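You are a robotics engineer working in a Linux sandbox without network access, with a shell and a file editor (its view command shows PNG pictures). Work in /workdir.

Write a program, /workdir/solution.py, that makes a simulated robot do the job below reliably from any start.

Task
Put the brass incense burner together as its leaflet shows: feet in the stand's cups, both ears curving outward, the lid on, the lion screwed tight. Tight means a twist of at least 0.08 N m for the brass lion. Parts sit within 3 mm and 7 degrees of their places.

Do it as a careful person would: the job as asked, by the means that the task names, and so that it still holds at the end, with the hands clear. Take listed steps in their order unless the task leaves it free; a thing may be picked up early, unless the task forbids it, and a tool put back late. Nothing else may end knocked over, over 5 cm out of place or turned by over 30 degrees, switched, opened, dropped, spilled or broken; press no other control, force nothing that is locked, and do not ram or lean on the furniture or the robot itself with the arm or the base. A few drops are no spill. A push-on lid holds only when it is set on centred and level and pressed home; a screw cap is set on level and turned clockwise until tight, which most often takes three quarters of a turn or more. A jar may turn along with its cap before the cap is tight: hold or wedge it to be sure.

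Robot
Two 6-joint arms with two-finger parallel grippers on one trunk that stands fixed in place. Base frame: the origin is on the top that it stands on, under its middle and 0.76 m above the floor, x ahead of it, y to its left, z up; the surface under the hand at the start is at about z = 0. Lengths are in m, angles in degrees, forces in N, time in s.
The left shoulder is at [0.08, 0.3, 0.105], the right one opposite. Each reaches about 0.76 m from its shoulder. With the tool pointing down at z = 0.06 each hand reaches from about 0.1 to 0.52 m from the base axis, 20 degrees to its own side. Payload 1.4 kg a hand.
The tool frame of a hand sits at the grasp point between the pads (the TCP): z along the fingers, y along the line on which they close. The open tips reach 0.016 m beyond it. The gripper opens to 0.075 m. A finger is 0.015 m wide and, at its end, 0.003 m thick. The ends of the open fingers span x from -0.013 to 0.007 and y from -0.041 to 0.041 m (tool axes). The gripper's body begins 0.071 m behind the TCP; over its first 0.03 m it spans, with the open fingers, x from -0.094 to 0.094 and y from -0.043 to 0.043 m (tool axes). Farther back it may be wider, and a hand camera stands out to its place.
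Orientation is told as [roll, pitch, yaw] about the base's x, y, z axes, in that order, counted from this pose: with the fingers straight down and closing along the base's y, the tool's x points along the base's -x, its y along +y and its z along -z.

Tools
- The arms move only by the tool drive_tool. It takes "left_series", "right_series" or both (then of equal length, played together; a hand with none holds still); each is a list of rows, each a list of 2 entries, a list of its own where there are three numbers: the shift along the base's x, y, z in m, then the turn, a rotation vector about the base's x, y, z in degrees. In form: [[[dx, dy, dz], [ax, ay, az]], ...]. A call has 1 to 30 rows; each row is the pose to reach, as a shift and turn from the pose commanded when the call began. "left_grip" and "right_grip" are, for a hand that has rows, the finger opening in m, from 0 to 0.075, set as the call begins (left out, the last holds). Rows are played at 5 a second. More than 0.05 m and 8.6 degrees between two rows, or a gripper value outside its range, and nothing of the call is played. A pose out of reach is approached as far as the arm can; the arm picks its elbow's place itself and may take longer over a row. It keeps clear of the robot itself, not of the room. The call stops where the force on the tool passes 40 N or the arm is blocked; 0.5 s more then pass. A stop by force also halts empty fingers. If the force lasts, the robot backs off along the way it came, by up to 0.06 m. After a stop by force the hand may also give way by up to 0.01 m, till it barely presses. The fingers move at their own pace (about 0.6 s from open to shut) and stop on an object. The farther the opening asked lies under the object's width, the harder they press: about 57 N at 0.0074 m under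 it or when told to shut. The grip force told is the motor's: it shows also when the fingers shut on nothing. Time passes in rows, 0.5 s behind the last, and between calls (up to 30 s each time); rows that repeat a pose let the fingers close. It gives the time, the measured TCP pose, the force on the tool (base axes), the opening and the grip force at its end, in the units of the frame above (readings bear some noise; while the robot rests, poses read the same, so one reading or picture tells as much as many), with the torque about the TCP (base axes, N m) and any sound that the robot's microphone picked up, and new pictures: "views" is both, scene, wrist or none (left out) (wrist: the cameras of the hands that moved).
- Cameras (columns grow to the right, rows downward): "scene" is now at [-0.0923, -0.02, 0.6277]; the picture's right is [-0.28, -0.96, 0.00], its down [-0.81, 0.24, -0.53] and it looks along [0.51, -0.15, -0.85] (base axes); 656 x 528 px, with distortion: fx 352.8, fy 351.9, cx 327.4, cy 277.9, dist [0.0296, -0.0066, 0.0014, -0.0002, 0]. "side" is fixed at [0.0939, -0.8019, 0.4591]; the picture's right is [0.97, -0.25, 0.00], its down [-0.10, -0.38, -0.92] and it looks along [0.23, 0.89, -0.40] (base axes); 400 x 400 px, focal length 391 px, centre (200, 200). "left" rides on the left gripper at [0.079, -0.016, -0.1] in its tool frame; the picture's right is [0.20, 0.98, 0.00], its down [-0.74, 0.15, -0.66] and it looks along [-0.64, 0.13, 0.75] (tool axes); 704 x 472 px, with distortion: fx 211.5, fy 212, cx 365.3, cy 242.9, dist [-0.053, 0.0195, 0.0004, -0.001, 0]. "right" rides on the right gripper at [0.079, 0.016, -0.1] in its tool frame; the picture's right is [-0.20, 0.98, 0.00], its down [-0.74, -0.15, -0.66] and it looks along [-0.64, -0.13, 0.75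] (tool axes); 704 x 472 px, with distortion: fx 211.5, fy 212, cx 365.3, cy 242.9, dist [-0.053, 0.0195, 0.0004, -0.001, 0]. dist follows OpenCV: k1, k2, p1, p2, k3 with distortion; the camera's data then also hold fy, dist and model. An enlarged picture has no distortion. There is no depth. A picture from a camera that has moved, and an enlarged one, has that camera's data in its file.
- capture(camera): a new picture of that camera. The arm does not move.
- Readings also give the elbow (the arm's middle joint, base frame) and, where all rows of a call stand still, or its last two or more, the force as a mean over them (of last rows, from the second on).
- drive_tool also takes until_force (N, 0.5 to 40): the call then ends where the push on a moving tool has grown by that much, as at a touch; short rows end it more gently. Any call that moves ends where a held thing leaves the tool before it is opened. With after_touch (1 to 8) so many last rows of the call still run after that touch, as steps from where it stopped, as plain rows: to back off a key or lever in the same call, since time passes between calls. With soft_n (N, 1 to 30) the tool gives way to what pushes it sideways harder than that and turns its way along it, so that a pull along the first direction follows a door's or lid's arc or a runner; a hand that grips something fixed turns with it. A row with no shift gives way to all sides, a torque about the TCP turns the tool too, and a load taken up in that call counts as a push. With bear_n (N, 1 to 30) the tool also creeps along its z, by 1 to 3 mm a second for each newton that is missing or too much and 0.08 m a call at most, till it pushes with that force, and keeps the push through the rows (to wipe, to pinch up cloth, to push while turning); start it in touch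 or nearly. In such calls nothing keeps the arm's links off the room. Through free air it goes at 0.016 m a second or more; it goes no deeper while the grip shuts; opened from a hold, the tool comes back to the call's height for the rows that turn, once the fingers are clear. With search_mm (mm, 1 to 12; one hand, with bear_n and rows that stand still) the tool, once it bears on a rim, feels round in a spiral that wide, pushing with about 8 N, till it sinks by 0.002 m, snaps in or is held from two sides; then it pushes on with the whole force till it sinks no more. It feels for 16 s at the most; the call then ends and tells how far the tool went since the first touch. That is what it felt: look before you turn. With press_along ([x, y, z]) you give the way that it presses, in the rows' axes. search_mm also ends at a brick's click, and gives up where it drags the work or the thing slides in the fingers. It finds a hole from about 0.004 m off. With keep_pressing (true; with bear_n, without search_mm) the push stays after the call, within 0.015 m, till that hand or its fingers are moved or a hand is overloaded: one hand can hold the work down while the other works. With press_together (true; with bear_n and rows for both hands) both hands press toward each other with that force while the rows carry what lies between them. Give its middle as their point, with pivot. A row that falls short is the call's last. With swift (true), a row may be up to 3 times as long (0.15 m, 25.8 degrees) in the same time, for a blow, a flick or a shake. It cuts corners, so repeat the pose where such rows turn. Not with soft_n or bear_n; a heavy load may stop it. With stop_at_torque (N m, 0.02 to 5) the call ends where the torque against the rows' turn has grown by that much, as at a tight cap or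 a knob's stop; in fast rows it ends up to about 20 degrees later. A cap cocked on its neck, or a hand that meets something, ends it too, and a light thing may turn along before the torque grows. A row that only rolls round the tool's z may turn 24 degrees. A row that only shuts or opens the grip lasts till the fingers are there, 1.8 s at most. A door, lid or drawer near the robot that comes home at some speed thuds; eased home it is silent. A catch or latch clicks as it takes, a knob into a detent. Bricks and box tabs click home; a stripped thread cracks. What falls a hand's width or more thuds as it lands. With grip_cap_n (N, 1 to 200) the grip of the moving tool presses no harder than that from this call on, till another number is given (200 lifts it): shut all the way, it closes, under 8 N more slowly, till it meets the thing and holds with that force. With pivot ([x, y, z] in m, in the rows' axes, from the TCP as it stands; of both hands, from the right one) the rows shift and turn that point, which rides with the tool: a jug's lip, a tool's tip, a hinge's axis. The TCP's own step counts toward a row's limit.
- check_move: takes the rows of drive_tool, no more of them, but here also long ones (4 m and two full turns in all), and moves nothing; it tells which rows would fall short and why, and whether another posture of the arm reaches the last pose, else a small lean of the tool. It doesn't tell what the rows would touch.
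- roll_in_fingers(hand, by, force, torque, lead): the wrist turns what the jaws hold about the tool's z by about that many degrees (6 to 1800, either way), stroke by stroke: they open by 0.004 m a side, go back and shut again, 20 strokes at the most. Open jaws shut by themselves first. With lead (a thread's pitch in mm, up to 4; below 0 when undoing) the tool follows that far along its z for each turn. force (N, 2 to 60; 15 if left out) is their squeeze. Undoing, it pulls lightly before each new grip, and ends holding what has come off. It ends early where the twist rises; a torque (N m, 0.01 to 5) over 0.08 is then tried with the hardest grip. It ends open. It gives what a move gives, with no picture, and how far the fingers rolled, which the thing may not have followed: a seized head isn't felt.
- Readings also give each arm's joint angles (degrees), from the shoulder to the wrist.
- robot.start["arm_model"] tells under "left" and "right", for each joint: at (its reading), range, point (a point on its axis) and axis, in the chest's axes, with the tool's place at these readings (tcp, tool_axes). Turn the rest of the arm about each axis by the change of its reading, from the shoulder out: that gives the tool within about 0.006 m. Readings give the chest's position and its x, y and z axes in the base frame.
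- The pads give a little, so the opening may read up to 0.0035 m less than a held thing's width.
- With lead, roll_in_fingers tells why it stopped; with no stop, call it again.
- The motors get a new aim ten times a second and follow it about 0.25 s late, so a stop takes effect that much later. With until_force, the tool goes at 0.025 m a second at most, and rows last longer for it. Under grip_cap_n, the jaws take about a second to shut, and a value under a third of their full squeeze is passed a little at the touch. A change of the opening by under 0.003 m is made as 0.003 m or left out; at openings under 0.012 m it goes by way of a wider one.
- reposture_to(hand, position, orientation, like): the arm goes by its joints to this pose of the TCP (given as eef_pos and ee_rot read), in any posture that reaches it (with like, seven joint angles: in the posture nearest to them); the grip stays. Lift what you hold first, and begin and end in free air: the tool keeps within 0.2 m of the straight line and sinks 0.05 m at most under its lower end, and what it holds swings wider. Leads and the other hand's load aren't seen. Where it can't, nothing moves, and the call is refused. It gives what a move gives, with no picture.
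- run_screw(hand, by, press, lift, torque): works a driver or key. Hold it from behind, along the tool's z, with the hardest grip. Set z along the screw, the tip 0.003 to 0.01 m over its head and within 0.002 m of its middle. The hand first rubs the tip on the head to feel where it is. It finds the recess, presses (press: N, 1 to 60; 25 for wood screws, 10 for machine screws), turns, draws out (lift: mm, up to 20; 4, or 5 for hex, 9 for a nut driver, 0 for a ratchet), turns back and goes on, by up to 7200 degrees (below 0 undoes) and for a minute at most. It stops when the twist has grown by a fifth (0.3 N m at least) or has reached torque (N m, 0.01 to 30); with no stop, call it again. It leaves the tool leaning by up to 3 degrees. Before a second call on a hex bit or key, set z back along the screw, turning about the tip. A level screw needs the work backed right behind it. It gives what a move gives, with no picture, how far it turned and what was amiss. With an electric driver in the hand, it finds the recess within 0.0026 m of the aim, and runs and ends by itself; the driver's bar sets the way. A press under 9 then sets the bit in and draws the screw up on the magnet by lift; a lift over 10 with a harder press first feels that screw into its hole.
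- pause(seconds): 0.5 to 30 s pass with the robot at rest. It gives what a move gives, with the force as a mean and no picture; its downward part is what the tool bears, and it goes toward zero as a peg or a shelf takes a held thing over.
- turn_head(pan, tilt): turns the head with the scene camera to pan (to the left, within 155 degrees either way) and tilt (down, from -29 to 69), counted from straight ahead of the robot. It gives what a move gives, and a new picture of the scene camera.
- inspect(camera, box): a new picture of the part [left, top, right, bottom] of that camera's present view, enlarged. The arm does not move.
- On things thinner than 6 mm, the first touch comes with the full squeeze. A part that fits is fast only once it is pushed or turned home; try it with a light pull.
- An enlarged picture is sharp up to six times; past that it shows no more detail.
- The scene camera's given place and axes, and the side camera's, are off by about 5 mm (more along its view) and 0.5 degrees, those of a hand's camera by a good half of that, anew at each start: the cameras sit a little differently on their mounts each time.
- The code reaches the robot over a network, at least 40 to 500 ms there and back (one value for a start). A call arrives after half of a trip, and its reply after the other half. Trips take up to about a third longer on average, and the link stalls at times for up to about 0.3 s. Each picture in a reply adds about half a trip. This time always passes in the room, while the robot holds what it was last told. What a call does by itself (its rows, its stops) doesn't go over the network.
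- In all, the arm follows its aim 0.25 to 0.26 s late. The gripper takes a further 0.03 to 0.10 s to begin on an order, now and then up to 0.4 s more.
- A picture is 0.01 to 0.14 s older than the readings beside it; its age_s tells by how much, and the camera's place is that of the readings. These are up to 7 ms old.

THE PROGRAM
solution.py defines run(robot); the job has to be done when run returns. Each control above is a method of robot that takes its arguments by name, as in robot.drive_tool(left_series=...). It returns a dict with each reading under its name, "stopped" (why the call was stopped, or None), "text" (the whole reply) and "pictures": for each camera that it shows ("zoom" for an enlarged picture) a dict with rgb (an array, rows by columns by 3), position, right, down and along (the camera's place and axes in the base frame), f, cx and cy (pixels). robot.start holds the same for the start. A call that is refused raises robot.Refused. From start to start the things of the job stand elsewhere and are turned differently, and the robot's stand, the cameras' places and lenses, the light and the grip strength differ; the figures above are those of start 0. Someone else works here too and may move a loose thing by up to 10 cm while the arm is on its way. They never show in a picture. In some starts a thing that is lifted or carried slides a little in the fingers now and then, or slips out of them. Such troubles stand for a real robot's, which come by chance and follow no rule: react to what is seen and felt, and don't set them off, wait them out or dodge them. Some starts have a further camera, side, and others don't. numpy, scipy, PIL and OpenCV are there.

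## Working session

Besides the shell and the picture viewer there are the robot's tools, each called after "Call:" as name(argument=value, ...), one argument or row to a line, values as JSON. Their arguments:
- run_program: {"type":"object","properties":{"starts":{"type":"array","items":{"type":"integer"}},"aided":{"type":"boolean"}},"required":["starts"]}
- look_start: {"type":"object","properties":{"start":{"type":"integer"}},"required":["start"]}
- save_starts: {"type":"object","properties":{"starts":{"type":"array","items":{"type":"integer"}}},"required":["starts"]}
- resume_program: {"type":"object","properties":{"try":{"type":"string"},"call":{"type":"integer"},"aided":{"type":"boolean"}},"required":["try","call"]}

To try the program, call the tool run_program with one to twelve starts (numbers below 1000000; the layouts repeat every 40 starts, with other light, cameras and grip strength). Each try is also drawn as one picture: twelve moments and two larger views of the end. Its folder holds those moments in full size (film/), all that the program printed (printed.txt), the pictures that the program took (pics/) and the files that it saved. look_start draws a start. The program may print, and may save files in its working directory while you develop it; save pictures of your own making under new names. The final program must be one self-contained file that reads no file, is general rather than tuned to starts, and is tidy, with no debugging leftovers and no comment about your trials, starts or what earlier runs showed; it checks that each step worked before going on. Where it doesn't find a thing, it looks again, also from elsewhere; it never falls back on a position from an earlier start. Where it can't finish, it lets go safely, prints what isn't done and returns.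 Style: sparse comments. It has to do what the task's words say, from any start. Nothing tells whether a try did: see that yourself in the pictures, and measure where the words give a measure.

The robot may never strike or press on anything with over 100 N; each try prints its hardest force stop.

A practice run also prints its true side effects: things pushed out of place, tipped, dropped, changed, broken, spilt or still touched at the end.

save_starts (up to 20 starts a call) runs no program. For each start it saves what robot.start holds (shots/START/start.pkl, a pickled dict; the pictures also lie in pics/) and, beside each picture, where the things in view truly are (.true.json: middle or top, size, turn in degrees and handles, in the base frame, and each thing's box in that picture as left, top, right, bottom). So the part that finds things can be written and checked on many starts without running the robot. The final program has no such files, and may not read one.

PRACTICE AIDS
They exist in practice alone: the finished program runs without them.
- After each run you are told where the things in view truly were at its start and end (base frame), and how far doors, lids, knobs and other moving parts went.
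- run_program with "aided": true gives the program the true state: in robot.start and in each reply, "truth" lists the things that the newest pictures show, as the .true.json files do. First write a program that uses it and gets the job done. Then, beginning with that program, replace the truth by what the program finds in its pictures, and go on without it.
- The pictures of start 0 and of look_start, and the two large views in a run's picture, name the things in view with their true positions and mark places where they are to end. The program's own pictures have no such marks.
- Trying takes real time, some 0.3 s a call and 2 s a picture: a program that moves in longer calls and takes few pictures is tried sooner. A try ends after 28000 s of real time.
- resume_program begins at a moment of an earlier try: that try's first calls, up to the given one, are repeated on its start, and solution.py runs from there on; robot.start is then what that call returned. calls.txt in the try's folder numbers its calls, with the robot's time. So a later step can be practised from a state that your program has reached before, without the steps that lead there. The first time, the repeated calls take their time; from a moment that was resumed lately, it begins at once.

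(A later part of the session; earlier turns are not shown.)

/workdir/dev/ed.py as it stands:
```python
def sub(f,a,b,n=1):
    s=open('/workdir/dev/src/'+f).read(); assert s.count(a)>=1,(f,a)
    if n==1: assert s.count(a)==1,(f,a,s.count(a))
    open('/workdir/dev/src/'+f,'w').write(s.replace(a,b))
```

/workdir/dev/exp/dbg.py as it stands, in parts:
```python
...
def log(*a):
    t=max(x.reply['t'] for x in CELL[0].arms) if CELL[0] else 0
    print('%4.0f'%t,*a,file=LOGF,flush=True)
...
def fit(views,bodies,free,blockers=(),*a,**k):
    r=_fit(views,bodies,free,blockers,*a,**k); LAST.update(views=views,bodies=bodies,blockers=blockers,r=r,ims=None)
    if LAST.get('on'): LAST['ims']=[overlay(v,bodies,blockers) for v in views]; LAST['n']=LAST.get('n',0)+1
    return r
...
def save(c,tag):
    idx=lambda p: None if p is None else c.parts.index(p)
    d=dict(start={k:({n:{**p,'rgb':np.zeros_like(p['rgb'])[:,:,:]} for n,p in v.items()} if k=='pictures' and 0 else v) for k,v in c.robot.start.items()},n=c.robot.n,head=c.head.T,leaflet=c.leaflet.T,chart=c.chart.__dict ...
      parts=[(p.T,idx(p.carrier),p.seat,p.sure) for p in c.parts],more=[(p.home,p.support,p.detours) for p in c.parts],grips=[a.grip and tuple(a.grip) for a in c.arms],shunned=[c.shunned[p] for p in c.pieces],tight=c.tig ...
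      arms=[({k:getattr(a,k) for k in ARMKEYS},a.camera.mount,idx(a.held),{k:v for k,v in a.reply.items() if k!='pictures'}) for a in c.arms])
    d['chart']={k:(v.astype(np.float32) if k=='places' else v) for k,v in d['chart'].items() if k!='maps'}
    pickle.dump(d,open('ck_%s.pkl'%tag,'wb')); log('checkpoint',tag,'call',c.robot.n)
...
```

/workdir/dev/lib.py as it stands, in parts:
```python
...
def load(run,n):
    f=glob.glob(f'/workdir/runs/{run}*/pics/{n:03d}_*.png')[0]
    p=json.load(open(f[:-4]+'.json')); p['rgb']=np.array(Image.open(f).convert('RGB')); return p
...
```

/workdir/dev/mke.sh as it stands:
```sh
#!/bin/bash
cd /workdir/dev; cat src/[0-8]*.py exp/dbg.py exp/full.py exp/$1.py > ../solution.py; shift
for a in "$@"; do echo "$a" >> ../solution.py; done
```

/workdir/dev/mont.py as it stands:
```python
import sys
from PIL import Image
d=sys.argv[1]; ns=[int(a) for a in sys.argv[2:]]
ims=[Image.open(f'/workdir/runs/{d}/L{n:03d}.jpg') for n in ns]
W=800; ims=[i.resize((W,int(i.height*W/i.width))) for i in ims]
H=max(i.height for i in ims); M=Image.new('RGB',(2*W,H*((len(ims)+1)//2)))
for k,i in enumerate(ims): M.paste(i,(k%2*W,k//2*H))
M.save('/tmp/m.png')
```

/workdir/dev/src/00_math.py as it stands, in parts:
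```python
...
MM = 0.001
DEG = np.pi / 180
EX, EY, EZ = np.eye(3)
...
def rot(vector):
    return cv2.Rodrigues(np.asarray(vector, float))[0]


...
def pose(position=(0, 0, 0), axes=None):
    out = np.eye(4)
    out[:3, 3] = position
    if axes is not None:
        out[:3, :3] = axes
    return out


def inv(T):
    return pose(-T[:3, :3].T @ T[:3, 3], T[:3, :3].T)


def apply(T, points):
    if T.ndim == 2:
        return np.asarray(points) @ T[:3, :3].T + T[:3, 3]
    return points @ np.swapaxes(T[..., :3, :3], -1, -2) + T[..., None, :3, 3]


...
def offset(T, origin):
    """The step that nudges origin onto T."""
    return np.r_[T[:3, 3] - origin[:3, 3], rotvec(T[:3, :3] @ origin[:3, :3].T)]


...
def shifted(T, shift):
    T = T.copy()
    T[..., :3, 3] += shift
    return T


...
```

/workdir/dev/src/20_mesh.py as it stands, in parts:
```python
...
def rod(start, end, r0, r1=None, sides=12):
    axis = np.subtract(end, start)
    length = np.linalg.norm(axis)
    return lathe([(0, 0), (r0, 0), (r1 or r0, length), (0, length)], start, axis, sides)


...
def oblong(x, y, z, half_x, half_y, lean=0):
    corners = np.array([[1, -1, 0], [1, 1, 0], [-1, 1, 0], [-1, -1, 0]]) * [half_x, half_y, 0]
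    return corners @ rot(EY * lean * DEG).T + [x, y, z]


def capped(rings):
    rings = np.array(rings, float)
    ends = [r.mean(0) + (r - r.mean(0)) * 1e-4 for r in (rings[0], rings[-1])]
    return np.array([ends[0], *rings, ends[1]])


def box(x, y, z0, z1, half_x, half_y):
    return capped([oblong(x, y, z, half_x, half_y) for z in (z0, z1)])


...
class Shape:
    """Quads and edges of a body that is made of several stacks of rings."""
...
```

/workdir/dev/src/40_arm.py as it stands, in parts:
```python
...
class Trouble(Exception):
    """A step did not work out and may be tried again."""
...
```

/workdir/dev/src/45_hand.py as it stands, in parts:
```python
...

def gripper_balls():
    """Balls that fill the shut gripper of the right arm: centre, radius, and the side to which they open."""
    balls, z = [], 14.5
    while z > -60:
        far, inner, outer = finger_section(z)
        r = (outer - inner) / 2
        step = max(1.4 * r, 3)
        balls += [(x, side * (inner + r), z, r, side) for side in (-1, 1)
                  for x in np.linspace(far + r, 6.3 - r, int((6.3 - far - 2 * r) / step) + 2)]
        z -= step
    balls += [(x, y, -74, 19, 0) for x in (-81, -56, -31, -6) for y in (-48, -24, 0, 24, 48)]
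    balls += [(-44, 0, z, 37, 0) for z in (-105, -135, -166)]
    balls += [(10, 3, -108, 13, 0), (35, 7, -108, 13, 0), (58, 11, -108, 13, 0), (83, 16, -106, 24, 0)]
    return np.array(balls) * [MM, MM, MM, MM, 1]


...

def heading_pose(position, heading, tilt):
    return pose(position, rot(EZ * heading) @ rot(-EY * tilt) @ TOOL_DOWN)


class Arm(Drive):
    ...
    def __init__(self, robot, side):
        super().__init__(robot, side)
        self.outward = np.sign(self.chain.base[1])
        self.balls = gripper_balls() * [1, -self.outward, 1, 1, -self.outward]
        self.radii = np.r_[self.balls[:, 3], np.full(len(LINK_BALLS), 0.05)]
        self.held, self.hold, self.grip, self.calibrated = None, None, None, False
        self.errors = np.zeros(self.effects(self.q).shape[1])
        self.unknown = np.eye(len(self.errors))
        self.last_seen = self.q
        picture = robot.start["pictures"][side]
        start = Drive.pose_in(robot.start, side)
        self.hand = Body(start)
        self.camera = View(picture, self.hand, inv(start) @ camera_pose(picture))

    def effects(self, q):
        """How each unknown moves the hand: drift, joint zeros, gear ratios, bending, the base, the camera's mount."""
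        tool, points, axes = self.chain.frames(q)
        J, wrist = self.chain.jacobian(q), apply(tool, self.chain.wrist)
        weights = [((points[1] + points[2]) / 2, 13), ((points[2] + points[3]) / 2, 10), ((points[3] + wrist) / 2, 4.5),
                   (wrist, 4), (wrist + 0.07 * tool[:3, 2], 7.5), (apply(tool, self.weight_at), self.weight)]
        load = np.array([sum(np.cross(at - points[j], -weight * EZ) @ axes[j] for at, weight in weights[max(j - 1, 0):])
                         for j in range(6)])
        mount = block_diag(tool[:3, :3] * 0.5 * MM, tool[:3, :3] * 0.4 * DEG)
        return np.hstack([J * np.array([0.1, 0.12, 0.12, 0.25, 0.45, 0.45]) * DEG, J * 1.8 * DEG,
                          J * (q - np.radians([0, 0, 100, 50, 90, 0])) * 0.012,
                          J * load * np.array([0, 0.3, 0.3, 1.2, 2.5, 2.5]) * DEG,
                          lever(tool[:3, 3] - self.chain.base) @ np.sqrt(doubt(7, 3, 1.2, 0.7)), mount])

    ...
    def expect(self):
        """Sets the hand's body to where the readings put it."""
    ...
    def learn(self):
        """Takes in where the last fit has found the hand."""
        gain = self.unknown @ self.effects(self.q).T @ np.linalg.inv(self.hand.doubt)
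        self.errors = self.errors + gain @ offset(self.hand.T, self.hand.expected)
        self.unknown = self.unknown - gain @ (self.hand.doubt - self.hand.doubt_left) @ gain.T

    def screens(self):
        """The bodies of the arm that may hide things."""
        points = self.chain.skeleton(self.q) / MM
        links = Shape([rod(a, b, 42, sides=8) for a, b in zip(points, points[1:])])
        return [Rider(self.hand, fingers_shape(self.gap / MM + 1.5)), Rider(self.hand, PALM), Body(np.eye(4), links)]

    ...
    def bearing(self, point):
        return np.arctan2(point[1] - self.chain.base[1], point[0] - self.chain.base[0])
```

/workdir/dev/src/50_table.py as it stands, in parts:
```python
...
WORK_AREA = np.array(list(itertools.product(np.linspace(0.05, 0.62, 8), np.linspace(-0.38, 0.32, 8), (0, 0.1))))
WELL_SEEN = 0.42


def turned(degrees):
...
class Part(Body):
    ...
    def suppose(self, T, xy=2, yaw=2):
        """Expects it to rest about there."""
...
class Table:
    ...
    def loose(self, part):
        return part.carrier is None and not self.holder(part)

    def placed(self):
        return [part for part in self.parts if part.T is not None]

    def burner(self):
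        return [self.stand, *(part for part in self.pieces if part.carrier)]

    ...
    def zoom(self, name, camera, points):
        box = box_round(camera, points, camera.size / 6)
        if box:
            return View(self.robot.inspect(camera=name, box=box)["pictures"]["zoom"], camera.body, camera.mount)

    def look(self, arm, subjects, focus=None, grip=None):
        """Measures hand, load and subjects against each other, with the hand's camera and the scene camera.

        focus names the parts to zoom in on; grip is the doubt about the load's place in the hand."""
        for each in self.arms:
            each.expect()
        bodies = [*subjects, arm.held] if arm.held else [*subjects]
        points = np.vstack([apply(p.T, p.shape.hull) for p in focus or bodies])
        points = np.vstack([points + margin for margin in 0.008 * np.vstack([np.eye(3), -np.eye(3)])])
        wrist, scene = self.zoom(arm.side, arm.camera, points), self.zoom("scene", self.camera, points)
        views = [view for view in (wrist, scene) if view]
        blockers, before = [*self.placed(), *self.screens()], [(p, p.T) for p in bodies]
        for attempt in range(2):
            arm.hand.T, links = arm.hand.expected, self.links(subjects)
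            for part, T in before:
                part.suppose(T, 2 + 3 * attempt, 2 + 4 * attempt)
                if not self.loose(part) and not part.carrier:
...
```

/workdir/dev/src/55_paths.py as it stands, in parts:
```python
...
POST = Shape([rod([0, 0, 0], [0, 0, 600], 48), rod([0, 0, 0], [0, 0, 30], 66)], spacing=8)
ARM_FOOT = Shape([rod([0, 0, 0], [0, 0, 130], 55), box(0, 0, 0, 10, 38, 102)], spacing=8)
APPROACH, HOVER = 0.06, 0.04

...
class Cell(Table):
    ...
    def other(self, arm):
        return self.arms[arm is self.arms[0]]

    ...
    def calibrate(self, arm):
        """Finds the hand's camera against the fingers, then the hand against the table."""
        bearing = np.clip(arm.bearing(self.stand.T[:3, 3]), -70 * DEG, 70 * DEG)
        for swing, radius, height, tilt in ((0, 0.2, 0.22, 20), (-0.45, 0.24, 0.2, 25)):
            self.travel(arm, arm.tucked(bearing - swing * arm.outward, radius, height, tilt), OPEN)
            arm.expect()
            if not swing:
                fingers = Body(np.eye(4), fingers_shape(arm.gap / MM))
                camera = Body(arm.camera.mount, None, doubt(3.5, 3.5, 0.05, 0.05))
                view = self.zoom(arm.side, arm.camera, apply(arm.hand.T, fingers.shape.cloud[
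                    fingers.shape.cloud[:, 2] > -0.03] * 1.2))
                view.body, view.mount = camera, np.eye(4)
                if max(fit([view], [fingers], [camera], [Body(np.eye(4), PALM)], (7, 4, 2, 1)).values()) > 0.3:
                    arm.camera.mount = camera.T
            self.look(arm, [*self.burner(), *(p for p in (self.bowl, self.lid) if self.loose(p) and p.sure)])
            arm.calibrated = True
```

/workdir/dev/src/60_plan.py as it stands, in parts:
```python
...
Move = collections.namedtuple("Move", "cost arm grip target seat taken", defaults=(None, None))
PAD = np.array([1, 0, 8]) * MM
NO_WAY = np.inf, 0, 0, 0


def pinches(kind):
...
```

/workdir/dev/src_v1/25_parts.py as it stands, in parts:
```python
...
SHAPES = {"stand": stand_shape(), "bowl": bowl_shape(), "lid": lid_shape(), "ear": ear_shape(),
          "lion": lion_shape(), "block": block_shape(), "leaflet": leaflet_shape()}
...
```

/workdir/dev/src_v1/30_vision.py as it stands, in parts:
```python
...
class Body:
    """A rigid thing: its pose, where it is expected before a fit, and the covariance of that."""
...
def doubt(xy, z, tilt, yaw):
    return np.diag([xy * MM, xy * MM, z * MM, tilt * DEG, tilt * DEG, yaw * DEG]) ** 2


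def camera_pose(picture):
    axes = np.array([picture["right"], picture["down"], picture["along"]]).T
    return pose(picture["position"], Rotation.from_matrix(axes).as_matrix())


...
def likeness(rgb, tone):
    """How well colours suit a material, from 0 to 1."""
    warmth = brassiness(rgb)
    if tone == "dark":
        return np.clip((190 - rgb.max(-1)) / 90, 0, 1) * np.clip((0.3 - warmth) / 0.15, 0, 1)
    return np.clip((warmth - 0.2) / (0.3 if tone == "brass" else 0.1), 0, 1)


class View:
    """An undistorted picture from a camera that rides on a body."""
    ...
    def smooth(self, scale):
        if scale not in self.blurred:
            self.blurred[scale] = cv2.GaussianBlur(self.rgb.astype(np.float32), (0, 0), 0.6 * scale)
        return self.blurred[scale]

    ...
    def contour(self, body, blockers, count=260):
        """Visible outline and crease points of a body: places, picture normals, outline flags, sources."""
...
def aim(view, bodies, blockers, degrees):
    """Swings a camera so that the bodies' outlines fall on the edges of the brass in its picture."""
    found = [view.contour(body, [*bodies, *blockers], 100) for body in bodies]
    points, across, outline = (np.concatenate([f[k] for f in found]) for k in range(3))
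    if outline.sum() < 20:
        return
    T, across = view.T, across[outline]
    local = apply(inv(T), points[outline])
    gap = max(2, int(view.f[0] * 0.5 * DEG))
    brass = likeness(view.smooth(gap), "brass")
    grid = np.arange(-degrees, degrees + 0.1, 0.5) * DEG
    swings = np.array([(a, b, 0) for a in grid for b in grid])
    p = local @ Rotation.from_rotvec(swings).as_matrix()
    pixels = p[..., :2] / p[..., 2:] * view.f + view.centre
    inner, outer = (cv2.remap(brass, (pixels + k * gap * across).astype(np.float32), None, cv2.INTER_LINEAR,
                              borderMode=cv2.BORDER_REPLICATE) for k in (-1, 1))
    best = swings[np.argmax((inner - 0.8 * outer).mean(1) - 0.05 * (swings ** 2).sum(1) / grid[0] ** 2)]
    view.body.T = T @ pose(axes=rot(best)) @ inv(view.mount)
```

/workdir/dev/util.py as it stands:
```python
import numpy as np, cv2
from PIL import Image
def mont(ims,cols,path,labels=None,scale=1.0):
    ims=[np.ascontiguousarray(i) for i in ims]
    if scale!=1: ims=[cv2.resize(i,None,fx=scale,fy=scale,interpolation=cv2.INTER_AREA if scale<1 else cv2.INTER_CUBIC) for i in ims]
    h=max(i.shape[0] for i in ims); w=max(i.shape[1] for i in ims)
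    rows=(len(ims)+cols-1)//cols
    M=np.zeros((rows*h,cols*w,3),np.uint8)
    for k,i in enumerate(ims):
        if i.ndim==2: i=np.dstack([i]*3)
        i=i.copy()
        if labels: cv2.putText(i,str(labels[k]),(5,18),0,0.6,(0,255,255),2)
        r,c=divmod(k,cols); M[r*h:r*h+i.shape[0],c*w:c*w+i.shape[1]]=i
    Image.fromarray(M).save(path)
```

Call:
resume_program(
  try="026_start2",
  call=55,
  aided=true,
)

```text
start 2: the program ran to its end; ended at 199 s after 15 calls; force stops 0; side effects: burner bowl is still touched; picture: runs/030_start2/film.png
truly, at the start (base frame, m): burner stand middle [0.31, -0.11, 0.017], turned -90.0 degrees; burner bowl middle [0.147, -0.183, 0.052], turned -92.0 degrees; burner lid middle [0.39, 0.0, 0.025], turned -90.0 degrees; burner ear middle [0.326, 0.076, 0.012], turned 11.0 degrees; burner ear middle [0.293, -0.335, 0.053], turned -9.0 degrees; brass lion middle [0.217, 0.018, 0.01], turned -130.0 degrees; wooden ear block middle [0.284, -0.298, 0.014], turned -99.0 degrees; burner leaflet middle [0.549, -0.14, 0.133], turned -90.0 degrees
truly, at the end (base frame, m): burner stand middle [0.31, -0.11, 0.017], turned -90.0 degrees; burner bowl middle [0.144, -0.19, 0.057], turned -117.0 degrees; burner lid middle [0.39, 0.0, 0.025], turned -90.0 degrees; burner ear middle [0.326, 0.076, 0.012], turned 11.0 degrees; burner ear middle [0.293, -0.335, 0.053], turned -9.0 degrees; brass lion middle [0.203, 0.172, 0.01], turned -170.0 degrees; wooden ear block middle [0.284, -0.298, 0.014], turned -99.0 degrees; fish sauce bottle middle [-0.1, 0.12, 0.134], turned 110.0 degrees; burner leaflet middle [0.549, -0.14, 0.133], turned -90.0 degrees; fish sauce bottle cap middle [-0.1, 0.12,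 0.264], turned 110.0 degrees
```

```bash
cd /workdir/dev; ./mke.sh e14 CAP=25 "RESUME='/workdir/runs/026_start6/ck_06.pkl'"; cd /workdir/runs; cat 030*/log.txt | sed 's/hand \[.*subj \[[^]]*\]//' | cut -c1-200
```

```text
 149 checkpoint 51 call 55
 149 MOVE bowl 2.0 r w58 z98 t20>20 1s
 176  look 1 r ok x1 bowl:0.65/0.60  0.1s
 181  look 2 r ok x1 bowl:0.67/0.59  0.1s
 191    shut right 57.7 25.6
 191   grasp bowl gap 57.7 of 58.0
 191    STOPPED stopped in row 14 (right hand): the held thing left the tool; the commanded pose is now the measured one
 196 TROUBLE stopped in row 14 (right hand): the held thing left the tool; the commanded pose is now the measured one @ play<play<follow<slide<pick
 196    truth bowl [ 144. -190.   57.] (-117.0, 28) lid [390.   0.  25.] (-90.0, 0) lion [203. 172.  10.] (-170.0, 96) ear [326.  76.  12.] (11.0, 85) ear [ 293. -335.   53.] (-9.0, 2)
```

Call:
resume_program(
  try="026_start6",
  call=216,
  aided=true,
)

```text
start 6: the program ran to its end; ended at 461 s after 19 calls; force stops 0; side effects: none; picture: runs/031_start6/film.png
truly, at the start (base frame, m): burner stand middle [0.323, 0.04, 0.017], turned -47.0 degrees; burner bowl middle [0.344, -0.179, 0.052], turned -56.0 degrees; burner lid middle [0.288, 0.196, 0.025], turned 55.0 degrees; burner ear middle [0.203, 0.052, 0.012], turned 125.0 degrees; burner ear middle [0.462, -0.107, 0.053], turned 37.0 degrees; brass lion middle [0.232, -0.069, 0.01], turned -27.0 degrees; burner leaflet middle [0.524, 0.185, 0.133], turned -45.0 degrees; wooden ear block middle [0.429, -0.088, 0.014], turned -53.0 degrees; sweets box leaflet middle [0.637, 0.397, 0.133], turned 135.0 degrees; dining chair middle [0.526, -0.242, -0.342], turned -132.0 degrees
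truly, at the end (base frame, m): burner stand middle [0.323, 0.04, 0.017], turned -47.0 degrees; burner bowl middle [0.323, 0.041, 0.078], turned 73.0 degrees; burner lid middle [0.292, 0.199, 0.025], turned 50.0 degrees; burner ear middle [0.302, -0.028, 0.128], turned -107.0 degrees; burner ear middle [0.344, 0.11, 0.128], turned 73.0 degrees; brass lion middle [0.16, -0.104, 0.01], turned 22.0 degrees; burner leaflet middle [0.524, 0.185, 0.133], turned -45.0 degrees; wooden ear block middle [0.43, -0.088, 0.014], turned -52.0 degrees; sweets box leaflet middle [0.637, 0.397, 0.133], turned 135.0 degrees
```

```bash
cd /workdir/runs; cat 031*/log.txt | sed 's/hand \[.*subj \[[^]]*\]//' | cut -c1-200
```

```text
 422 checkpoint 51 call 216
 422 MOVE lid 0.1 r w22 z38 t52>52 0s
 435  look 1 r ok x1 lid:0.70/-1.00  0.1s
 438  look 2 r ok x1 lid:0.60/-1.00  0.2s
 449    shut right 21.1 21.2
 449   grasp lid gap 21.1 of 21.6
 453  look 3 r ok x1 lid:0.57/0.71  hold [-1.2  0.   0.7 -0.7 -0.8 -0.2] 0.1s
 453 seat right
 453    STOPPED stopped in row 4 (right hand): the held thing left the tool; the commanded pose is now the measured one
 458 TROUBLE stopped in row 4 (right hand): the held thing left the tool; the commanded pose is now the measured one @ play<play<follow<travel<g
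 458    truth bowl [323.  41.  78.] (73.0, 0) lid [292. 199.  25.] (50.0, 0) lion [ 160. -104.   10.] (22.0, 96) ear [302. -28. 128.] (-107.0, 3) ear [344. 110. 128.] (73.0, 3)
```

```bash
cd /workdir/runs; python3 -c "
from PIL import Image
a=Image.open('030_start2/film.png'); b=Image.open('026_start2/film.png')
M=Image.new('RGB',(1280,800)); M.paste(a.crop((0,600,1280,1000)),(0,0)); M.paste(b.crop((0,600,1280,1000)),(0,400)); M.save('/tmp/m.png')"
```

```text
(no output)
```

View /tmp/m.png

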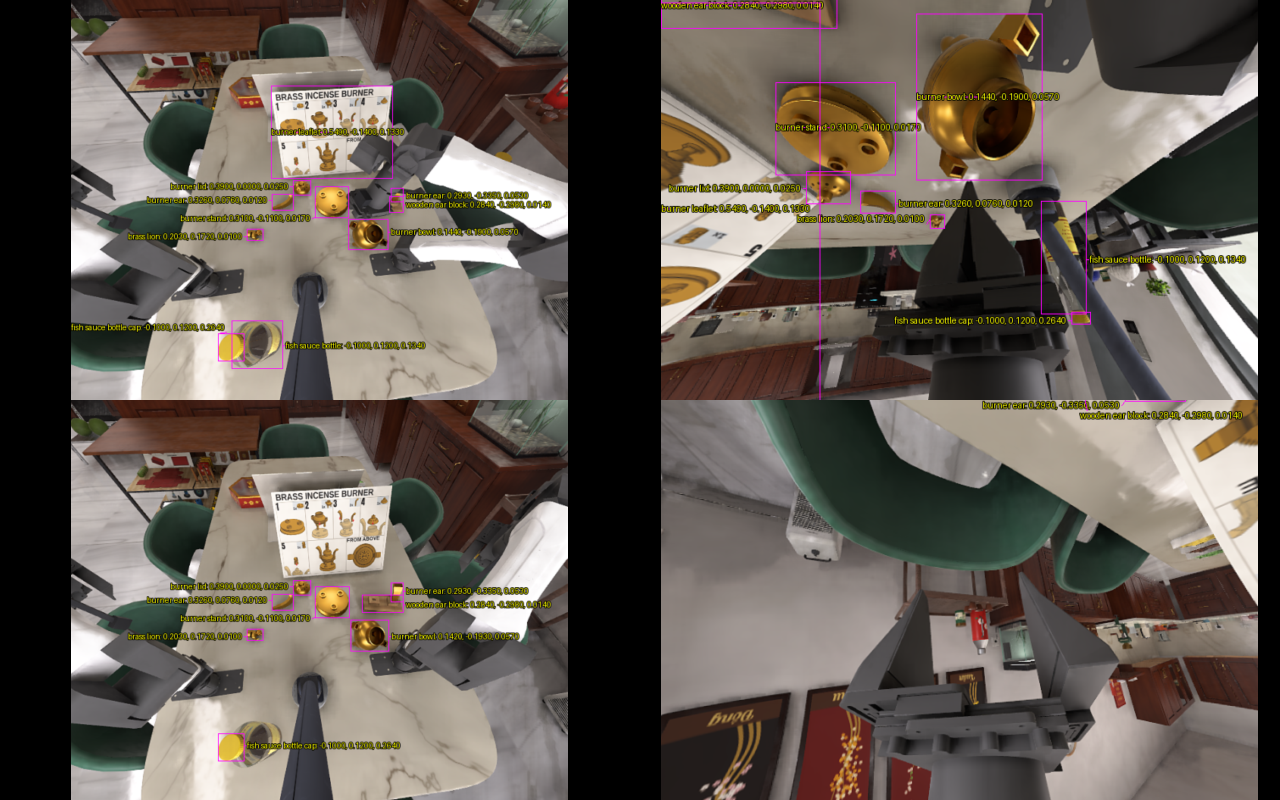

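```bash
cd /workdir/runs; for d in 02[2346]_start*; do grep -h " look [1-4] " $d/log.txt | head -4 | awk -v d=$d '{s=0;n=0; for(i=7;i<=NF;i++){ if($i=="hand")break; split($i,a,"[:/]"); if(a[2]>=0){s+=a[2];n++}}; printf "%s%.2f ",$4,(n?s/n:-1)} END{print d}'; done | column -c 200; head -6 026_start4/log.txt | cut -c1-200; ls 026_start4/pics | head -20 | tr '\n' ' '
```

```text
  13 overview 7.1s stand [334.2 -36.2  17.2] d[ -0.   0. -10.] bowl [ 393.2 -238.9   52.1] d[ -0.   0. -10.] lid [248.1  65.1  25. ] d[  0.  -0. -10.] block [ 534.  -128.2   13.8] d[  0.   0. -10.] ea
  30  look 1 l ok x1 stand:0.78/0.82 bowl:0.64/0.73 lid:0.83/0.86 hand [-2.8 -5.1  0.  -0.2 -1.2 -1.1] subj [ 0.1  0.1 -0.2  0. ] 0.4s
  35  look 2 l ok x1 stand:0.77/0.83 bowl:0.63/0.74 lid:0.86/0.85 hand [ 0.4  1.3 -0.  -0.2 -0.1 -0.1] subj [ 0. -0.  0. -0.] 0.4s
  48  look 3 r ok x1 stand:0.25/0.83 bowl:0.14/-1.00 lid:0.76/0.85 hand [-17.5  -6.  -10.3  -3.   -1.2  -2. ] subj [-0. -0.  0.  0.] 0.5s
  53  look 4 r ok x1 stand:0.62/0.82 bowl:0.19/0.69 lid:0.20/0.84 hand [ 3.1  3.5  0.2 -0.9  1.  -0.6] subj [-0.1  0.   0.2  0. ] 0.4s
  59 checkpoint 01 call 25
000_left.json 000_left.png 000_right.json 000_right.png 000_scene.json 000_scene.png 000_side.json 000_side.png 007_zoom.json 007_zoom.png 008_zoom.json 008_zoom.png 009_zoom.json 009_zoom.png 010_zoom.json 010_zoom.png 011_scene.json 011_scene.png 014_zoom.json 014_zoom.png bash: column: command not found
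```

```bash
cd /workdir/runs; for d in 02[2346]_start*; do grep -h " look [1-4] " $d/log.txt | head -4 | awk -v d=$d '{s=0;n=0; for(i=7;i<=NF;i++){ if($i=="hand")break; split($i,a,"[:/]"); if(a[2]>=0){s+=a[2];n++}}; printf "%s%.2f ",$4,(n?s/n:-1)} END{printf "%s | ", d}'; done; echo; sed -n 12,26p 026_start4/calls.txt | cut -c1-150; ls 026_start4/pics | grep png | sed -n 10,24p | tr '\n' ' '; cd ../dev; python3 mont.py 026_start4 3 4
```

```text
l0.77 l0.71 r0.72 r0.72 022_start11 | l0.72 l0.68 r0.58 r0.68 022_start12 | l0.48 l0.72 r0.77 r0.76 022_start14 | l0.71 l0.70 r0.76 r0.73 022_start15 | l0.77 l0.70 r0.71 r0.78 022_start2 | l0.71 l0.70 r0.76 r0.76 022_start3 | l0.66 l0.69 r0.74 r0.73 022_start5 | l0.72 l0.72 r0.65 r0.75 022_start6 | l0.70 l0.73 r0.78 r0.77 022_start7 | l0.69 l0.72 r0.70 r0.73 022_start9 | l0.74 l0.76 r0.72 r0.71 023_start16 | l0.69 l0.69 r0.75 r0.75 023_start17 | l0.71 l0.72 r0.62 r0.68 023_start19 | l0.72 l0.69 r0.70 r0.75 023_start21 | l0.75 l0.70 r0.72 r0.74 023_start24 | l0.72 l0.70 r0.74 r0.79 023_start25 | l0.73 l0.69 r0.74 r0.72 023_start26 | l0.75 l0.70 r0.70 r0.33 023_start27 | l0.72 l0.73 r0.71 r0.74 023_start29 | l0.73 l0.71 r0.72 r0.71 024_start1 | l0.47 l0.48 r0.75 r0.75 024_start14 | l0.75 l0.74 r0.77 r0.77 026_start0 | l0.76 l0.71 r0.71 r0.78 026_start2 | l0.71 l0.69 r0.77 r0.76 026_start3 | l0.75 l0.75 r0.38 r0.34 026_start4 | l0.66 l0.69 r0.75 r0.73 026_start5 | l0.72 l0.72 r0.62 r0.74 026_start6 | l0.69 l0.74 r0.79 r0.77 026_start7 | l0.74 l0.77 r0.74 r0.74 026_start8 | 
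12 30.9 s inspect
13 31.6 s inspect
14 35.2 s drive_tool
15 35.7 s inspect
16 36.4 s inspect
17 41.9 s drive_tool
18 47.5 s drive_tool
19 48.0 s inspect
20 48.6 s inspect
21 49.3 s inspect
22 52.9 s drive_tool
23 53.4 s inspect
24 54.1 s inspect
25 59.3 s drive_tool
26 93.1 s drive_tool
014_zoom.png 015_zoom.png 016_zoom.png 019_zoom.png 020_zoom.png 025_zoom.png 026_zoom.png 027_zoom.png 030_zoom.png 031_zoom.png 037_zoom.png 038_zoom.png 049_zoom.png 050_zoom.png 051_zoom.png 
```

View /tmp/m.png

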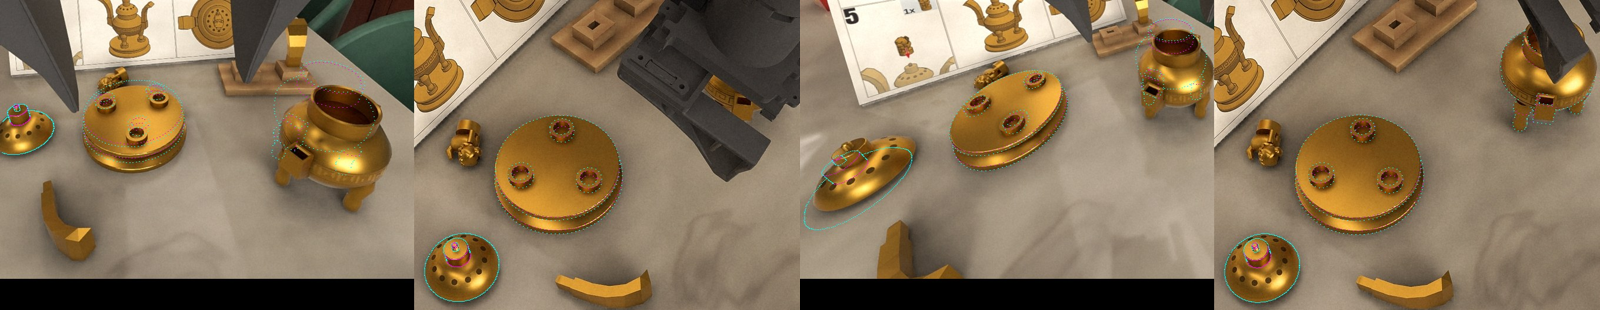

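```bash
cd /workdir/dev; grep -h " look [1-4] " ../runs/024_start14/log.txt ../runs/022_start14/log.txt ../runs/023_start27/log.txt | cut -c1-130
cat > t40.py <<'E'
from lib import *
import os
def aim2(view, bodies, blockers, degrees, rolls):
    found = [view.contour(body, [*bodies, *blockers], 100) for body in bodies]
    points, across, outline = (np.concatenate([f[k] for f in found]) for k in range(3))
    T, across = view.T, across[outline]
    local = apply(inv(T), points[outline])
    gap = max(2, int(view.f[0] * 0.5 * DEG))
    brass = likeness(view.smooth(gap), "brass")
    grid = np.arange(-degrees, degrees + 0.1, 0.5) * DEG
    swings = np.array([(a, b, c*DEG) for a in grid for b in grid for c in rolls])
    p = local @ Rotation.from_rotvec(swings).as_matrix()
    pixels = p[..., :2] / p[..., 2:] * view.f + view.centre
    inner, outer = (cv2.remap(brass, (pixels + k * gap * across).astype(np.float32), None, cv2.INTER_LINEAR, borderMode=cv2.BORDER_REPLICATE) for k in (-1, 1))
    sc=(inner - 0.8 * outer).mean(1) - 0.05 * (swings ** 2).sum(1) / grid[0] ** 2
    best = swings[np.argmax(sc)]
    view.body.T = T @ pose(axes=rot(best)) @ inv(view.mount)
    return best/DEG,sc.max()
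for run in ['026_start4','024_start14','026_start6','026_start5']:
    d=pickle.load(open(f'/workdir/runs/{run}/ck_01.pkl','rb'))
    bodies=[Body(d['parts'][i][0],SHAPES[k]) for i,k in enumerate(('stand','bowl','lid'))]
    fs=sorted(glob.glob(f'/workdir/runs/{run}/pics/*_zoom.json')); ns=[int(os.path.basename(f)[:3]) for f in fs]
    n=0
    for k in ns[:14]:
        p=load(run,k)
        if p['position'][2]>0.5 or p['position'][0]<0: continue
        n+=1
        if n in (1,4) or n>6: continue
        out=[]
        for rolls in ([0],range(-8,9,2)):
            cam=Body(camera_pose(p),None,doubt(12,12,4,4)); v=View(p,cam)
            a,s=aim2(v,bodies,[],8,rolls)
            r=fit([v],bodies,[cam],[],(10,6,3,1.5,1))
            out.append('%s %.2f %s'%(a,s,np.array(list(r.values()))))
        print(run,k,*out,offset(cam.T,cam.expected)/U,sep=' | ')
E
export OMP_NUM_THREADS=1 OPENBLAS_NUM_THREADS=1; python3 t40.py
```

```text
  28  look 1 l ok x1 stand:0.50/0.73 bowl:0.24/0.71 lid:0.66/0.00 hand [-5.1 10.9 -2.7 -0.9 -3.9 -0.8] subj [ 0.  -0.2  0.   0.1] 
  34  look 2 l ok x1 stand:0.48/0.74 bowl:0.19/0.71 lid:0.76/0.86 hand [ 1.8 -4.8 -2.   0.2  0.7 -0. ] subj [-0.1  0.   0.1  0.1] 
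  48  look 3 r ok x1 stand:0.74/0.74 bowl:0.69/-1.00 lid:0.81/0.86 hand [ 0.1 -3.5 -1.9 -1.5 -1.2  1. ] subj [ 0.1 -0.  -0.1 -0.2]
  53  look 4 r ok x1 stand:0.76/0.73 bowl:0.69/0.56 lid:0.79/0.86 hand [-0.3 -0.8  0.3 -0.1  0.   0.1] subj [-0.  0.  0. -0.] 0.4s
  29  look 1 l ok x1 stand:0.51/0.74 bowl:0.21/0.71 lid:0.72/-1.00 hand [-2.3  7.7 -2.2  0.  -3.4 -0.7] subj [ 0.  -0.1  0.   0.1]
  35  look 2 l ok x1 stand:0.74/0.75 bowl:0.57/0.70 lid:0.86/0.87 hand [ 4.3 -8.2 -1.8  1.3  1.5 -0. ] subj [ 0.2  0.1 -0.2 -0.1] 
  49  look 3 r ok x1 stand:0.76/0.74 bowl:0.71/-1.00 lid:0.84/0.87 hand [ 0.3 -3.6 -2.1 -1.5 -1.3  1. ] subj [-0.2 -0.1  0.2  0. ]
  54  look 4 r ok x1 stand:0.78/0.73 bowl:0.69/0.57 lid:0.80/0.87 hand [-0.7 -0.   0.3 -0.   0.   0.1] subj [-0. -0.  0.  0.] 0.4s
  22  look 1 l ok x1 stand:0.77/0.79 bowl:0.67/0.70 lid:0.81/0.86 hand [-3.6 -7.9  3.2 -2.4 -2.   1.8] subj [ 0.1  0.  -0.1  0.1] 
  26  look 2 l ok x1 stand:0.79/0.79 bowl:0.61/0.71 lid:-1.00/0.87 hand [ 1.   4.2 -0.7  0.2 -0.   0.2] subj [-0.1 -0.1  0.1  0. ]
  36  look 3 r ok x1 stand:0.76/0.80 bowl:0.63/0.64 lid:0.71/0.86 hand [-1.5 -5.9 -6.5 -1.2  2.2  2.9] subj [-0.   0.1 -0.1 -0. ] 
  40  look 4 r ok x1 stand:0.28/0.80 bowl:0.60/0.61 lid:0.11/0.85 hand [ 0.6  2.9  2.4 -0.3 -0.7  0.6] subj [-0.  -0.   0.1 -0.1] 
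026_start4 | 15 | [-1.  -1.5  0. ] 0.63 [0.77 0.58 0.83] | [-1.  -1.5  0. ] 0.63 [0.77 0.58 0.83] | [-6.1  -3.65  2.93  0.03 -1.18 -1.25]
026_start4 | 19 | [-0.5 -1.5  0. ] 0.56 [0.74 0.62 0.85] | [-0.5 -1.5  0. ] 0.56 [0.74 0.62 0.85] | [-4.67 -2.84  3.34  0.06 -1.37 -1.23]
026_start4 | 26 | [ 4.5 -2.   0. ] 0.34 [0.25 0.15 0.74] | [ 2. -1. -6.] 0.54 [0.75 0.73 0.76] | [  5.92 -11.62  -1.42  -4.36  -1.26   3.75]
026_start4 | 30 | [ 5.5 -3.   0. ] 0.23 [0.59 0.2  0.22] | [ 2.  1. -6.] 0.39 [0.74 0.67 0.77] | [-1.57 -9.18 -1.5  -4.27  0.56  3.57]
024_start14 | 15 | [-2.   1.5  0. ] 0.38 [0.75 0.62 0.81] | [-0.5  0.5  2. ] 0.55 [0.73 0.62 0.82] | [ 1.25 -5.09  0.32  1.88 -2.   -0.97]
024_start14 | 19 | [-0.5  1.5  0. ] 0.35 [0.72 0.61 0.84] | [-0.5  0.   2. ] 0.54 [0.72 0.61 0.84] | [ 1.54 -4.79  0.76  2.44 -1.08 -0.63]
024_start14 | 26 | [1. 0. 0.] 0.53 [0.74 0.68 0.8 ] | [ 1.  0. -2.] 0.67 [0.74 0.68 0.8 ] | [-2.23 -1.75 -3.45 -1.46 -1.34  1.04]
024_start14 | 30 | [ 2.  -0.5  0. ] 0.47 [0.76 0.69 0.79] | [ 1.  0. -2.] 0.60 [0.76 0.69 0.79] | [-2.69 -1.77 -3.07 -1.71 -0.62  0.92]
026_start6 | 15 | [2. 1. 0.] 0.42 [0.76 0.15 0.82] | [2.5 0.  2. ] 0.53 [0.76 0.15 0.82] | [ 1.75  2.33 -1.75  1.88  1.48 -0.87]
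026_start6 | 18 | [2.  0.5 0. ] 0.45 [0.75 0.61 0.78] | [2.  0.5 0. ] 0.45 [0.75 0.61 0.78] | [ 1.45  1.37 -1.75  0.71  1.94 -0.93]
026_start6 | 25 | [ 3. -1.  0.] 0.23 [0.75 0.66 0.06] | [ 2.5 -0.5 -4. ] 0.34 [0.75 0.66 0.06] | [10.49 -7.62  2.82 -3.35  0.98  2.33]
026_start6 | 28 | [ 5.  -0.5  0. ] 0.35 [0.77 0.68 0.78] | [ 3.   0.5 -2. ] 0.47 [0.77 0.68 0.78] | [ 5.75 -6.81  2.75 -2.47  2.02  2.51]
026_start5 | 15 | [5. 4. 0.] 0.28 [0.73 0.06 0.86] | [4.5 2.5 2. ] 0.34 [0.73 0.06 0.86] | [ 1.94 15.38  3.95  2.92  2.97  0.17]
026_start5 | 19 | [4.5 1.5 0. ] 0.34 [0.76 0.65 0.65] | [2.5 0.5 2. ] 0.34 [0.76 0.65 0.65] | [-2.52  9.08  1.55  1.21  3.72  0.15]
026_start5 | 26 | [-2.5  4.   0. ] 0.43 [0.77 0.69 0.78] | [-2.   3.5  2. ] 0.57 [0.77 0.69 0.78] | [-10.05  10.21  -1.75   3.54   0.12   0.52]
026_start5 | 30 | [-5.   4.5  0. ] 0.28 [0.77 0.71 0.72] | [-2.5  3.   2. ] 0.54 [0.77 0.7  0.72] | [-6.64  5.78 -0.68  3.31 -1.91  0.82]
```

```bash
cd /workdir/runs; python3 - <<'E'
import re,glob
n=0
for f in sorted(glob.glob('02[456]_*/log.txt')):
    for l in open(f):
        if ' look ' in l and ' ok ' in l:
            s=re.findall(r'(\w+):(-?[\d.]+)(?:/(-?[\d.]+))?',l.split('hand')[0]); n+=1
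            held='hold' in l
            sub=s[:-1] if held else s
            w=[float(a[1]) for a in sub if float(a[1])>=0]
            if len(w)>1 and sum(w)/len(w)<0.5: print(f[:11],l.split('hand')[0].strip(),'H' if held else '')
print(n)
E
```

```text
024_start14 28  look 1 l ok x1 stand:0.50/0.73 bowl:0.24/0.71 lid:0.66/0.00 
024_start14 34  look 2 l ok x1 stand:0.48/0.74 bowl:0.19/0.71 lid:0.76/0.86 
024_start14 713  look 54 l ok x1 lion:0.59/0.56 lid:0.57/0.76 bowl:0.32/0.57 ear:-1.00/0.79 ear:0.47/0.84 
024_start14 1389  look 113 l ok x1 lion:0.60/0.00 lid:0.64/0.79 bowl:0.56/0.57 ear:0.09/0.85 ear:0.50/0.85 
024_start14 1745  look 143 l ok x1 lion:0.57/0.03 lid:0.65/0.80 bowl:0.53/0.58 ear:0.18/0.85 ear:0.48/0.87 
024_start14 1924  look 160 l ok x1 lion:0.58/0.02 lid:0.63/0.78 bowl:0.52/0.59 ear:0.00/0.85 ear:0.51/0.85 
024_start14 2081  look 171 r ok x1 lion:0.63/0.42 lid:0.59/0.71 bowl:0.40/0.57 ear:0.61/0.81 ear:0.23/0.86 
026_start0/ 790  look 72 l ok x1 lid:0.55/0.73 lion:0.56/0.59 bowl:0.29/0.55 ear:0.22/0.84 ear:0.77/0.87 
026_start0/ 922  look 82 l ok x1 lid:0.59/0.72 lion:0.57/0.61 bowl:0.24/0.54 ear:0.29/0.84 ear:0.75/0.86 
026_start3/ 608  look 51 l ok x1 lid:0.51/0.54 stand:-1.00/-1.00 bowl:0.37/0.60 ear:0.40/0.00 ear:0.47/0.80 lion:0.54/0.57 H
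026_start4/ 48  look 3 r ok x1 stand:0.25/0.83 bowl:0.14/-1.00 lid:0.76/0.85 
026_start4/ 53  look 4 r ok x1 stand:0.62/0.82 bowl:0.19/0.69 lid:0.20/0.84 
026_start8/ 439  look 36 r ok x1 ear:0.83/0.83 block:0.10/0.61 
026_start8/ 443  look 37 r ok x1 ear:0.78/0.77 block:0.10/0.61 
590
```

```bash
cd /workdir/dev; cp -r src /tmp/src_bak1; cp -r src src_bak1; cat > e1.py <<'E'
from ed import sub
# coarse aim with roll
sub('30_vision.py','swings = np.array([(a, b, 0) for a in grid for b in grid])','swings = np.array(list(itertools.product(grid, grid, grid[::4])))')
# calibration and misses
sub('45_hand.py','''        self.held, self.hold, self.grip, self.calibrated = None, None, None, False
        self.errors = np.zeros(self.effects(self.q).shape[1])
        self.unknown = np.eye(len(self.errors))
        self.last_seen = self.q
''','''        self.held, self.hold, self.grip, self.misses = None, None, None, 0
        self.forget()
''')
sub('45_hand.py','''    def effects(self, q):''','''    def forget(self):
        self.errors = np.zeros(self.effects(self.q).shape[1])
        self.unknown = np.eye(len(self.errors))
        self.last_seen, self.calibrated = self.q, False

    def effects(self, q):''')
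sub('45_hand.py','''def heading_pose(''','''def pivoted(hand, angle):
    """The hand turned about the line between its pads."""
    return hand @ pose(PAD, rot(EY * angle)) @ pose(-PAD)


def heading_pose(''')
sub('45_hand.py','''def gripper_balls():''','''PAD = np.array([1, 0, 8]) * MM


def gripper_balls():''')
sub('60_plan.py','PAD = np.array([1, 0, 8]) * MM\n','')
sub('55_paths.py','''ARM_FOOT = Shape([rod([0, 0, 0], [0, 0, 130], 55), box(0, 0, 0, 10, 38, 102)], spacing=8)''',
'''ARM_FOOT = Shape([rod([0, 0, 0], [0, 0, 130], 55),
                  capped([oblong(0, 0, 0, 38, 102), oblong(0, 0, 10, 38, 102), oblong(0, 0, 70, 38, 40)])], spacing=8)''')
sub('55_paths.py','''        bearing = np.clip(arm.bearing(self.stand.T[:3, 3]), -70 * DEG, 70 * DEG)
''','''        bearing = np.clip(arm.bearing(self.stand.T[:3, 3]) + 0.2 * np.sin(2 * arm.misses), -70 * DEG, 70 * DEG)
''')
sub('55_paths.py','''            self.look(arm, [*self.burner(), *(p for p in (self.bowl, self.lid) if self.loose(p) and p.sure)])
            arm.calibrated = True
''','''            self.look(arm, [*self.burner(), *(p for p in (self.bowl, self.lid) if self.loose(p) and p.sure)])
        arm.calibrated = True
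''')
s=open('src/50_table.py').read()
i=s.index('    def look(self, arm')
s=s[:i]+'''    def measure(self, arm, subjects, focus, grip):
        """Fits hand, load and subjects in the hand's camera and the scene camera. Returns the views if that works."""
        bodies = [*subjects, arm.held] if arm.held else [*subjects]
        points = np.vstack([apply(p.T, p.shape.hull) for p in focus or bodies])
        points = np.vstack([points + margin for margin in 0.008 * np.vstack([np.eye(3), -np.eye(3)])])
        wrist, scene = self.zoom(arm.side, arm.camera, points), self.zoom("scene", self.camera, points)
        views = [view for view in (wrist, scene) if view]
        blockers, before = [*self.placed(), *self.screens()], [(p, p.T) for p in bodies]
        for attempt in range(2):
            links = self.links(subjects)
            for part, T in before:
                part.suppose(T, 2 + 3 * attempt, 2 + 4 * attempt)
                if not self.loose(part) and not part.carrier:
                    part.expect(T, doubt(100, 100, 50, 50) if part is arm.held else doubt(4, 4, 2, 2))
            if arm.held:
                slack = doubt(0.7, 0.7, 1, 1) if grip is None else grip
                links.append((arm.held, arm.hand, arm.hold, slack + attempt * doubt(3, 3, 8, 8)))
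            if wrist and not arm.held and (attempt or not arm.calibrated):
                aim(wrist, subjects, blockers, 3 if arm.calibrated else 8)
            spans = (10, 6, 3, 1.5, 1) if attempt or not arm.calibrated else (5, 2.5, 1.2, 0.8)
            support = fit(views, bodies, [arm.hand, *bodies], blockers, spans, links)
            seen = [max((support.get((view, part), 0) for view in views), default=0)
                    for part in (bodies[0], arm.held or bodies[0])]
            ties = [support[key] for key in [(scene, arm.held), *((wrist, part) for part in subjects)] if key in support]
            tied = max(ties, default=0) > WELL_SEEN if arm.calibrated else sum(ties) > 0.52 * len(ties)
            if min(seen) > WELL_SEEN and (tied or not subjects):
                arm.learn()
                if arm.held:
                    arm.hold = inv(arm.hand.T) @ arm.held.T
                return views
            arm.hand.T = arm.hand.expected
        for part, T in before:
            part.T = T

    def find_load(self, arm):
        """Searches the hand's camera for a load that has swung or slid in the fingers."""
        part, hand, results = arm.held, arm.hand.T, []
        view = self.zoom(arm.side, arm.camera, apply(hand, PAD) + 1.6 * part.shape.radius * AROUND)
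        blockers, sag = self.screens(), hand[:3, 1] * hand[2, 1] - EZ
        for angle, slid in itertools.product(range(-90, 91, 15), (0, 0.008)):
            part.expect(shifted(pivoted(hand, angle * DEG) @ arm.hold, slid * sag), doubt(4, 4, 8, 8))
            results.append((fit([view], [part], [part], blockers, (8, 4, 2, 1)).get((view, part), 0), part.T))
        support, T = max(results, key=lambda result: result[0])
        if support > WELL_SEEN:
            arm.hold = inv(hand) @ T
        arm.expect()
        return support > WELL_SEEN

    def look(self, arm, subjects, focus=None, grip=None):
        """Measures hand, load and subjects against each other.

        focus names the parts to zoom in on; grip is the doubt about a load that has just been gripped."""
        for each in self.arms:
            each.expect()
        hold, views = arm.hold, self.measure(arm, subjects, focus, grip)
        if not views and arm.held and self.find_load(arm):
            views = self.measure(arm, subjects, focus, doubt(1.5, 1.5, 3, 3))
        arm.misses = 0 if views else arm.misses + 1
        if not views:
            part = subjects[0] if subjects else arm.held
            part.astray = self.loose(part)
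            part.sure = not part.astray
            raise Trouble(f"the {part.kind} is not where it was expected")
        if arm.held and grip is None and np.linalg.norm(offset(arm.hold, hold)[3:]) > 10 * DEG:
            raise Trouble(f"the {arm.held.kind} has swung in the fingers")
        return views
'''
open('src/50_table.py','w').write(s)
sub('50_table.py','''        points = np.vstack([points + margin for margin in 0.008 * np.vstack([np.eye(3), -np.eye(3)])])''','''        points = np.vstack([points + margin for margin in 0.008 * AROUND])''')
sub('50_table.py','WELL_SEEN = 0.42\n','WELL_SEEN = 0.42\nAROUND = np.vstack([np.eye(3), -np.eye(3)])\n')
E
python3 e1.py; grep -n "support" src/[6-8]*.py src/50_table.py | cut -c1-150
```

```text
src/80_screw.py:70:                support = fit(views, [lion], [lion], blockers, (3, 2, 1.2, 0.8))
src/80_screw.py:71:                results.append((support.get((views[0], lion), 0), lion.T))
src/80_screw.py:72:            lion.support, lion.T = max(results, key=lambda result: result[0])
src/80_screw.py:73:            if lion.support > 0.5:
src/80_screw.py:75:        if lion.support < 0.3 or not lion.sit():
src/50_table.py:27:        self.sure, self.home, self.support, self.detours = False, False, 0, 0
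src/50_table.py:109:        support = fit([view], parts, parts, blockers, (5, 2.5, 1.2), self.links(parts))
src/50_table.py:111:            part.support = support.get((view, part), 0)
src/50_table.py:112:        return np.mean([part.support for part in parts[:2] if part is self.stand or part.home])
src/50_table.py:131:            support = self.fit_burner(view, T, blockers)
src/50_table.py:132:            return support, 1 if self.bowl.carrier else chart.match(part.shape, part.T, 0)[0]
src/50_table.py:134:        support = fit([view], [part], [part], blockers, (5, 2.5, 1.2)).get((view, part), 0)
src/50_table.py:135:        return support, chart.match(part.shape, part.T, 0)[0]
src/50_table.py:151:        def good(support, colour):
src/50_table.py:152:            return support > WELL_SEEN and colour > 0.35 and support + colour > 1.05
src/50_table.py:205:            gone = [part for part in self.burner()[1:] if part.support < 0.25 and self.in_sight(view, part)]
src/50_table.py:238:            support = fit(views, bodies, [arm.hand, *bodies], blockers, spans, links)
src/50_table.py:239:            seen = [max((support.get((view, part), 0) for view in views), default=0)
src/50_table.py:241:            ties = [support[key] for key in [(scene, arm.held), *((wrist, part) for part in subjects)] if key in support]
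src/50_table.py:260:        support, T = max(results, key=lambda result: result[0])
src/50_table.py:261:        if support > WELL_SEEN:
src/50_table.py:264:        return support > WELL_SEEN
```

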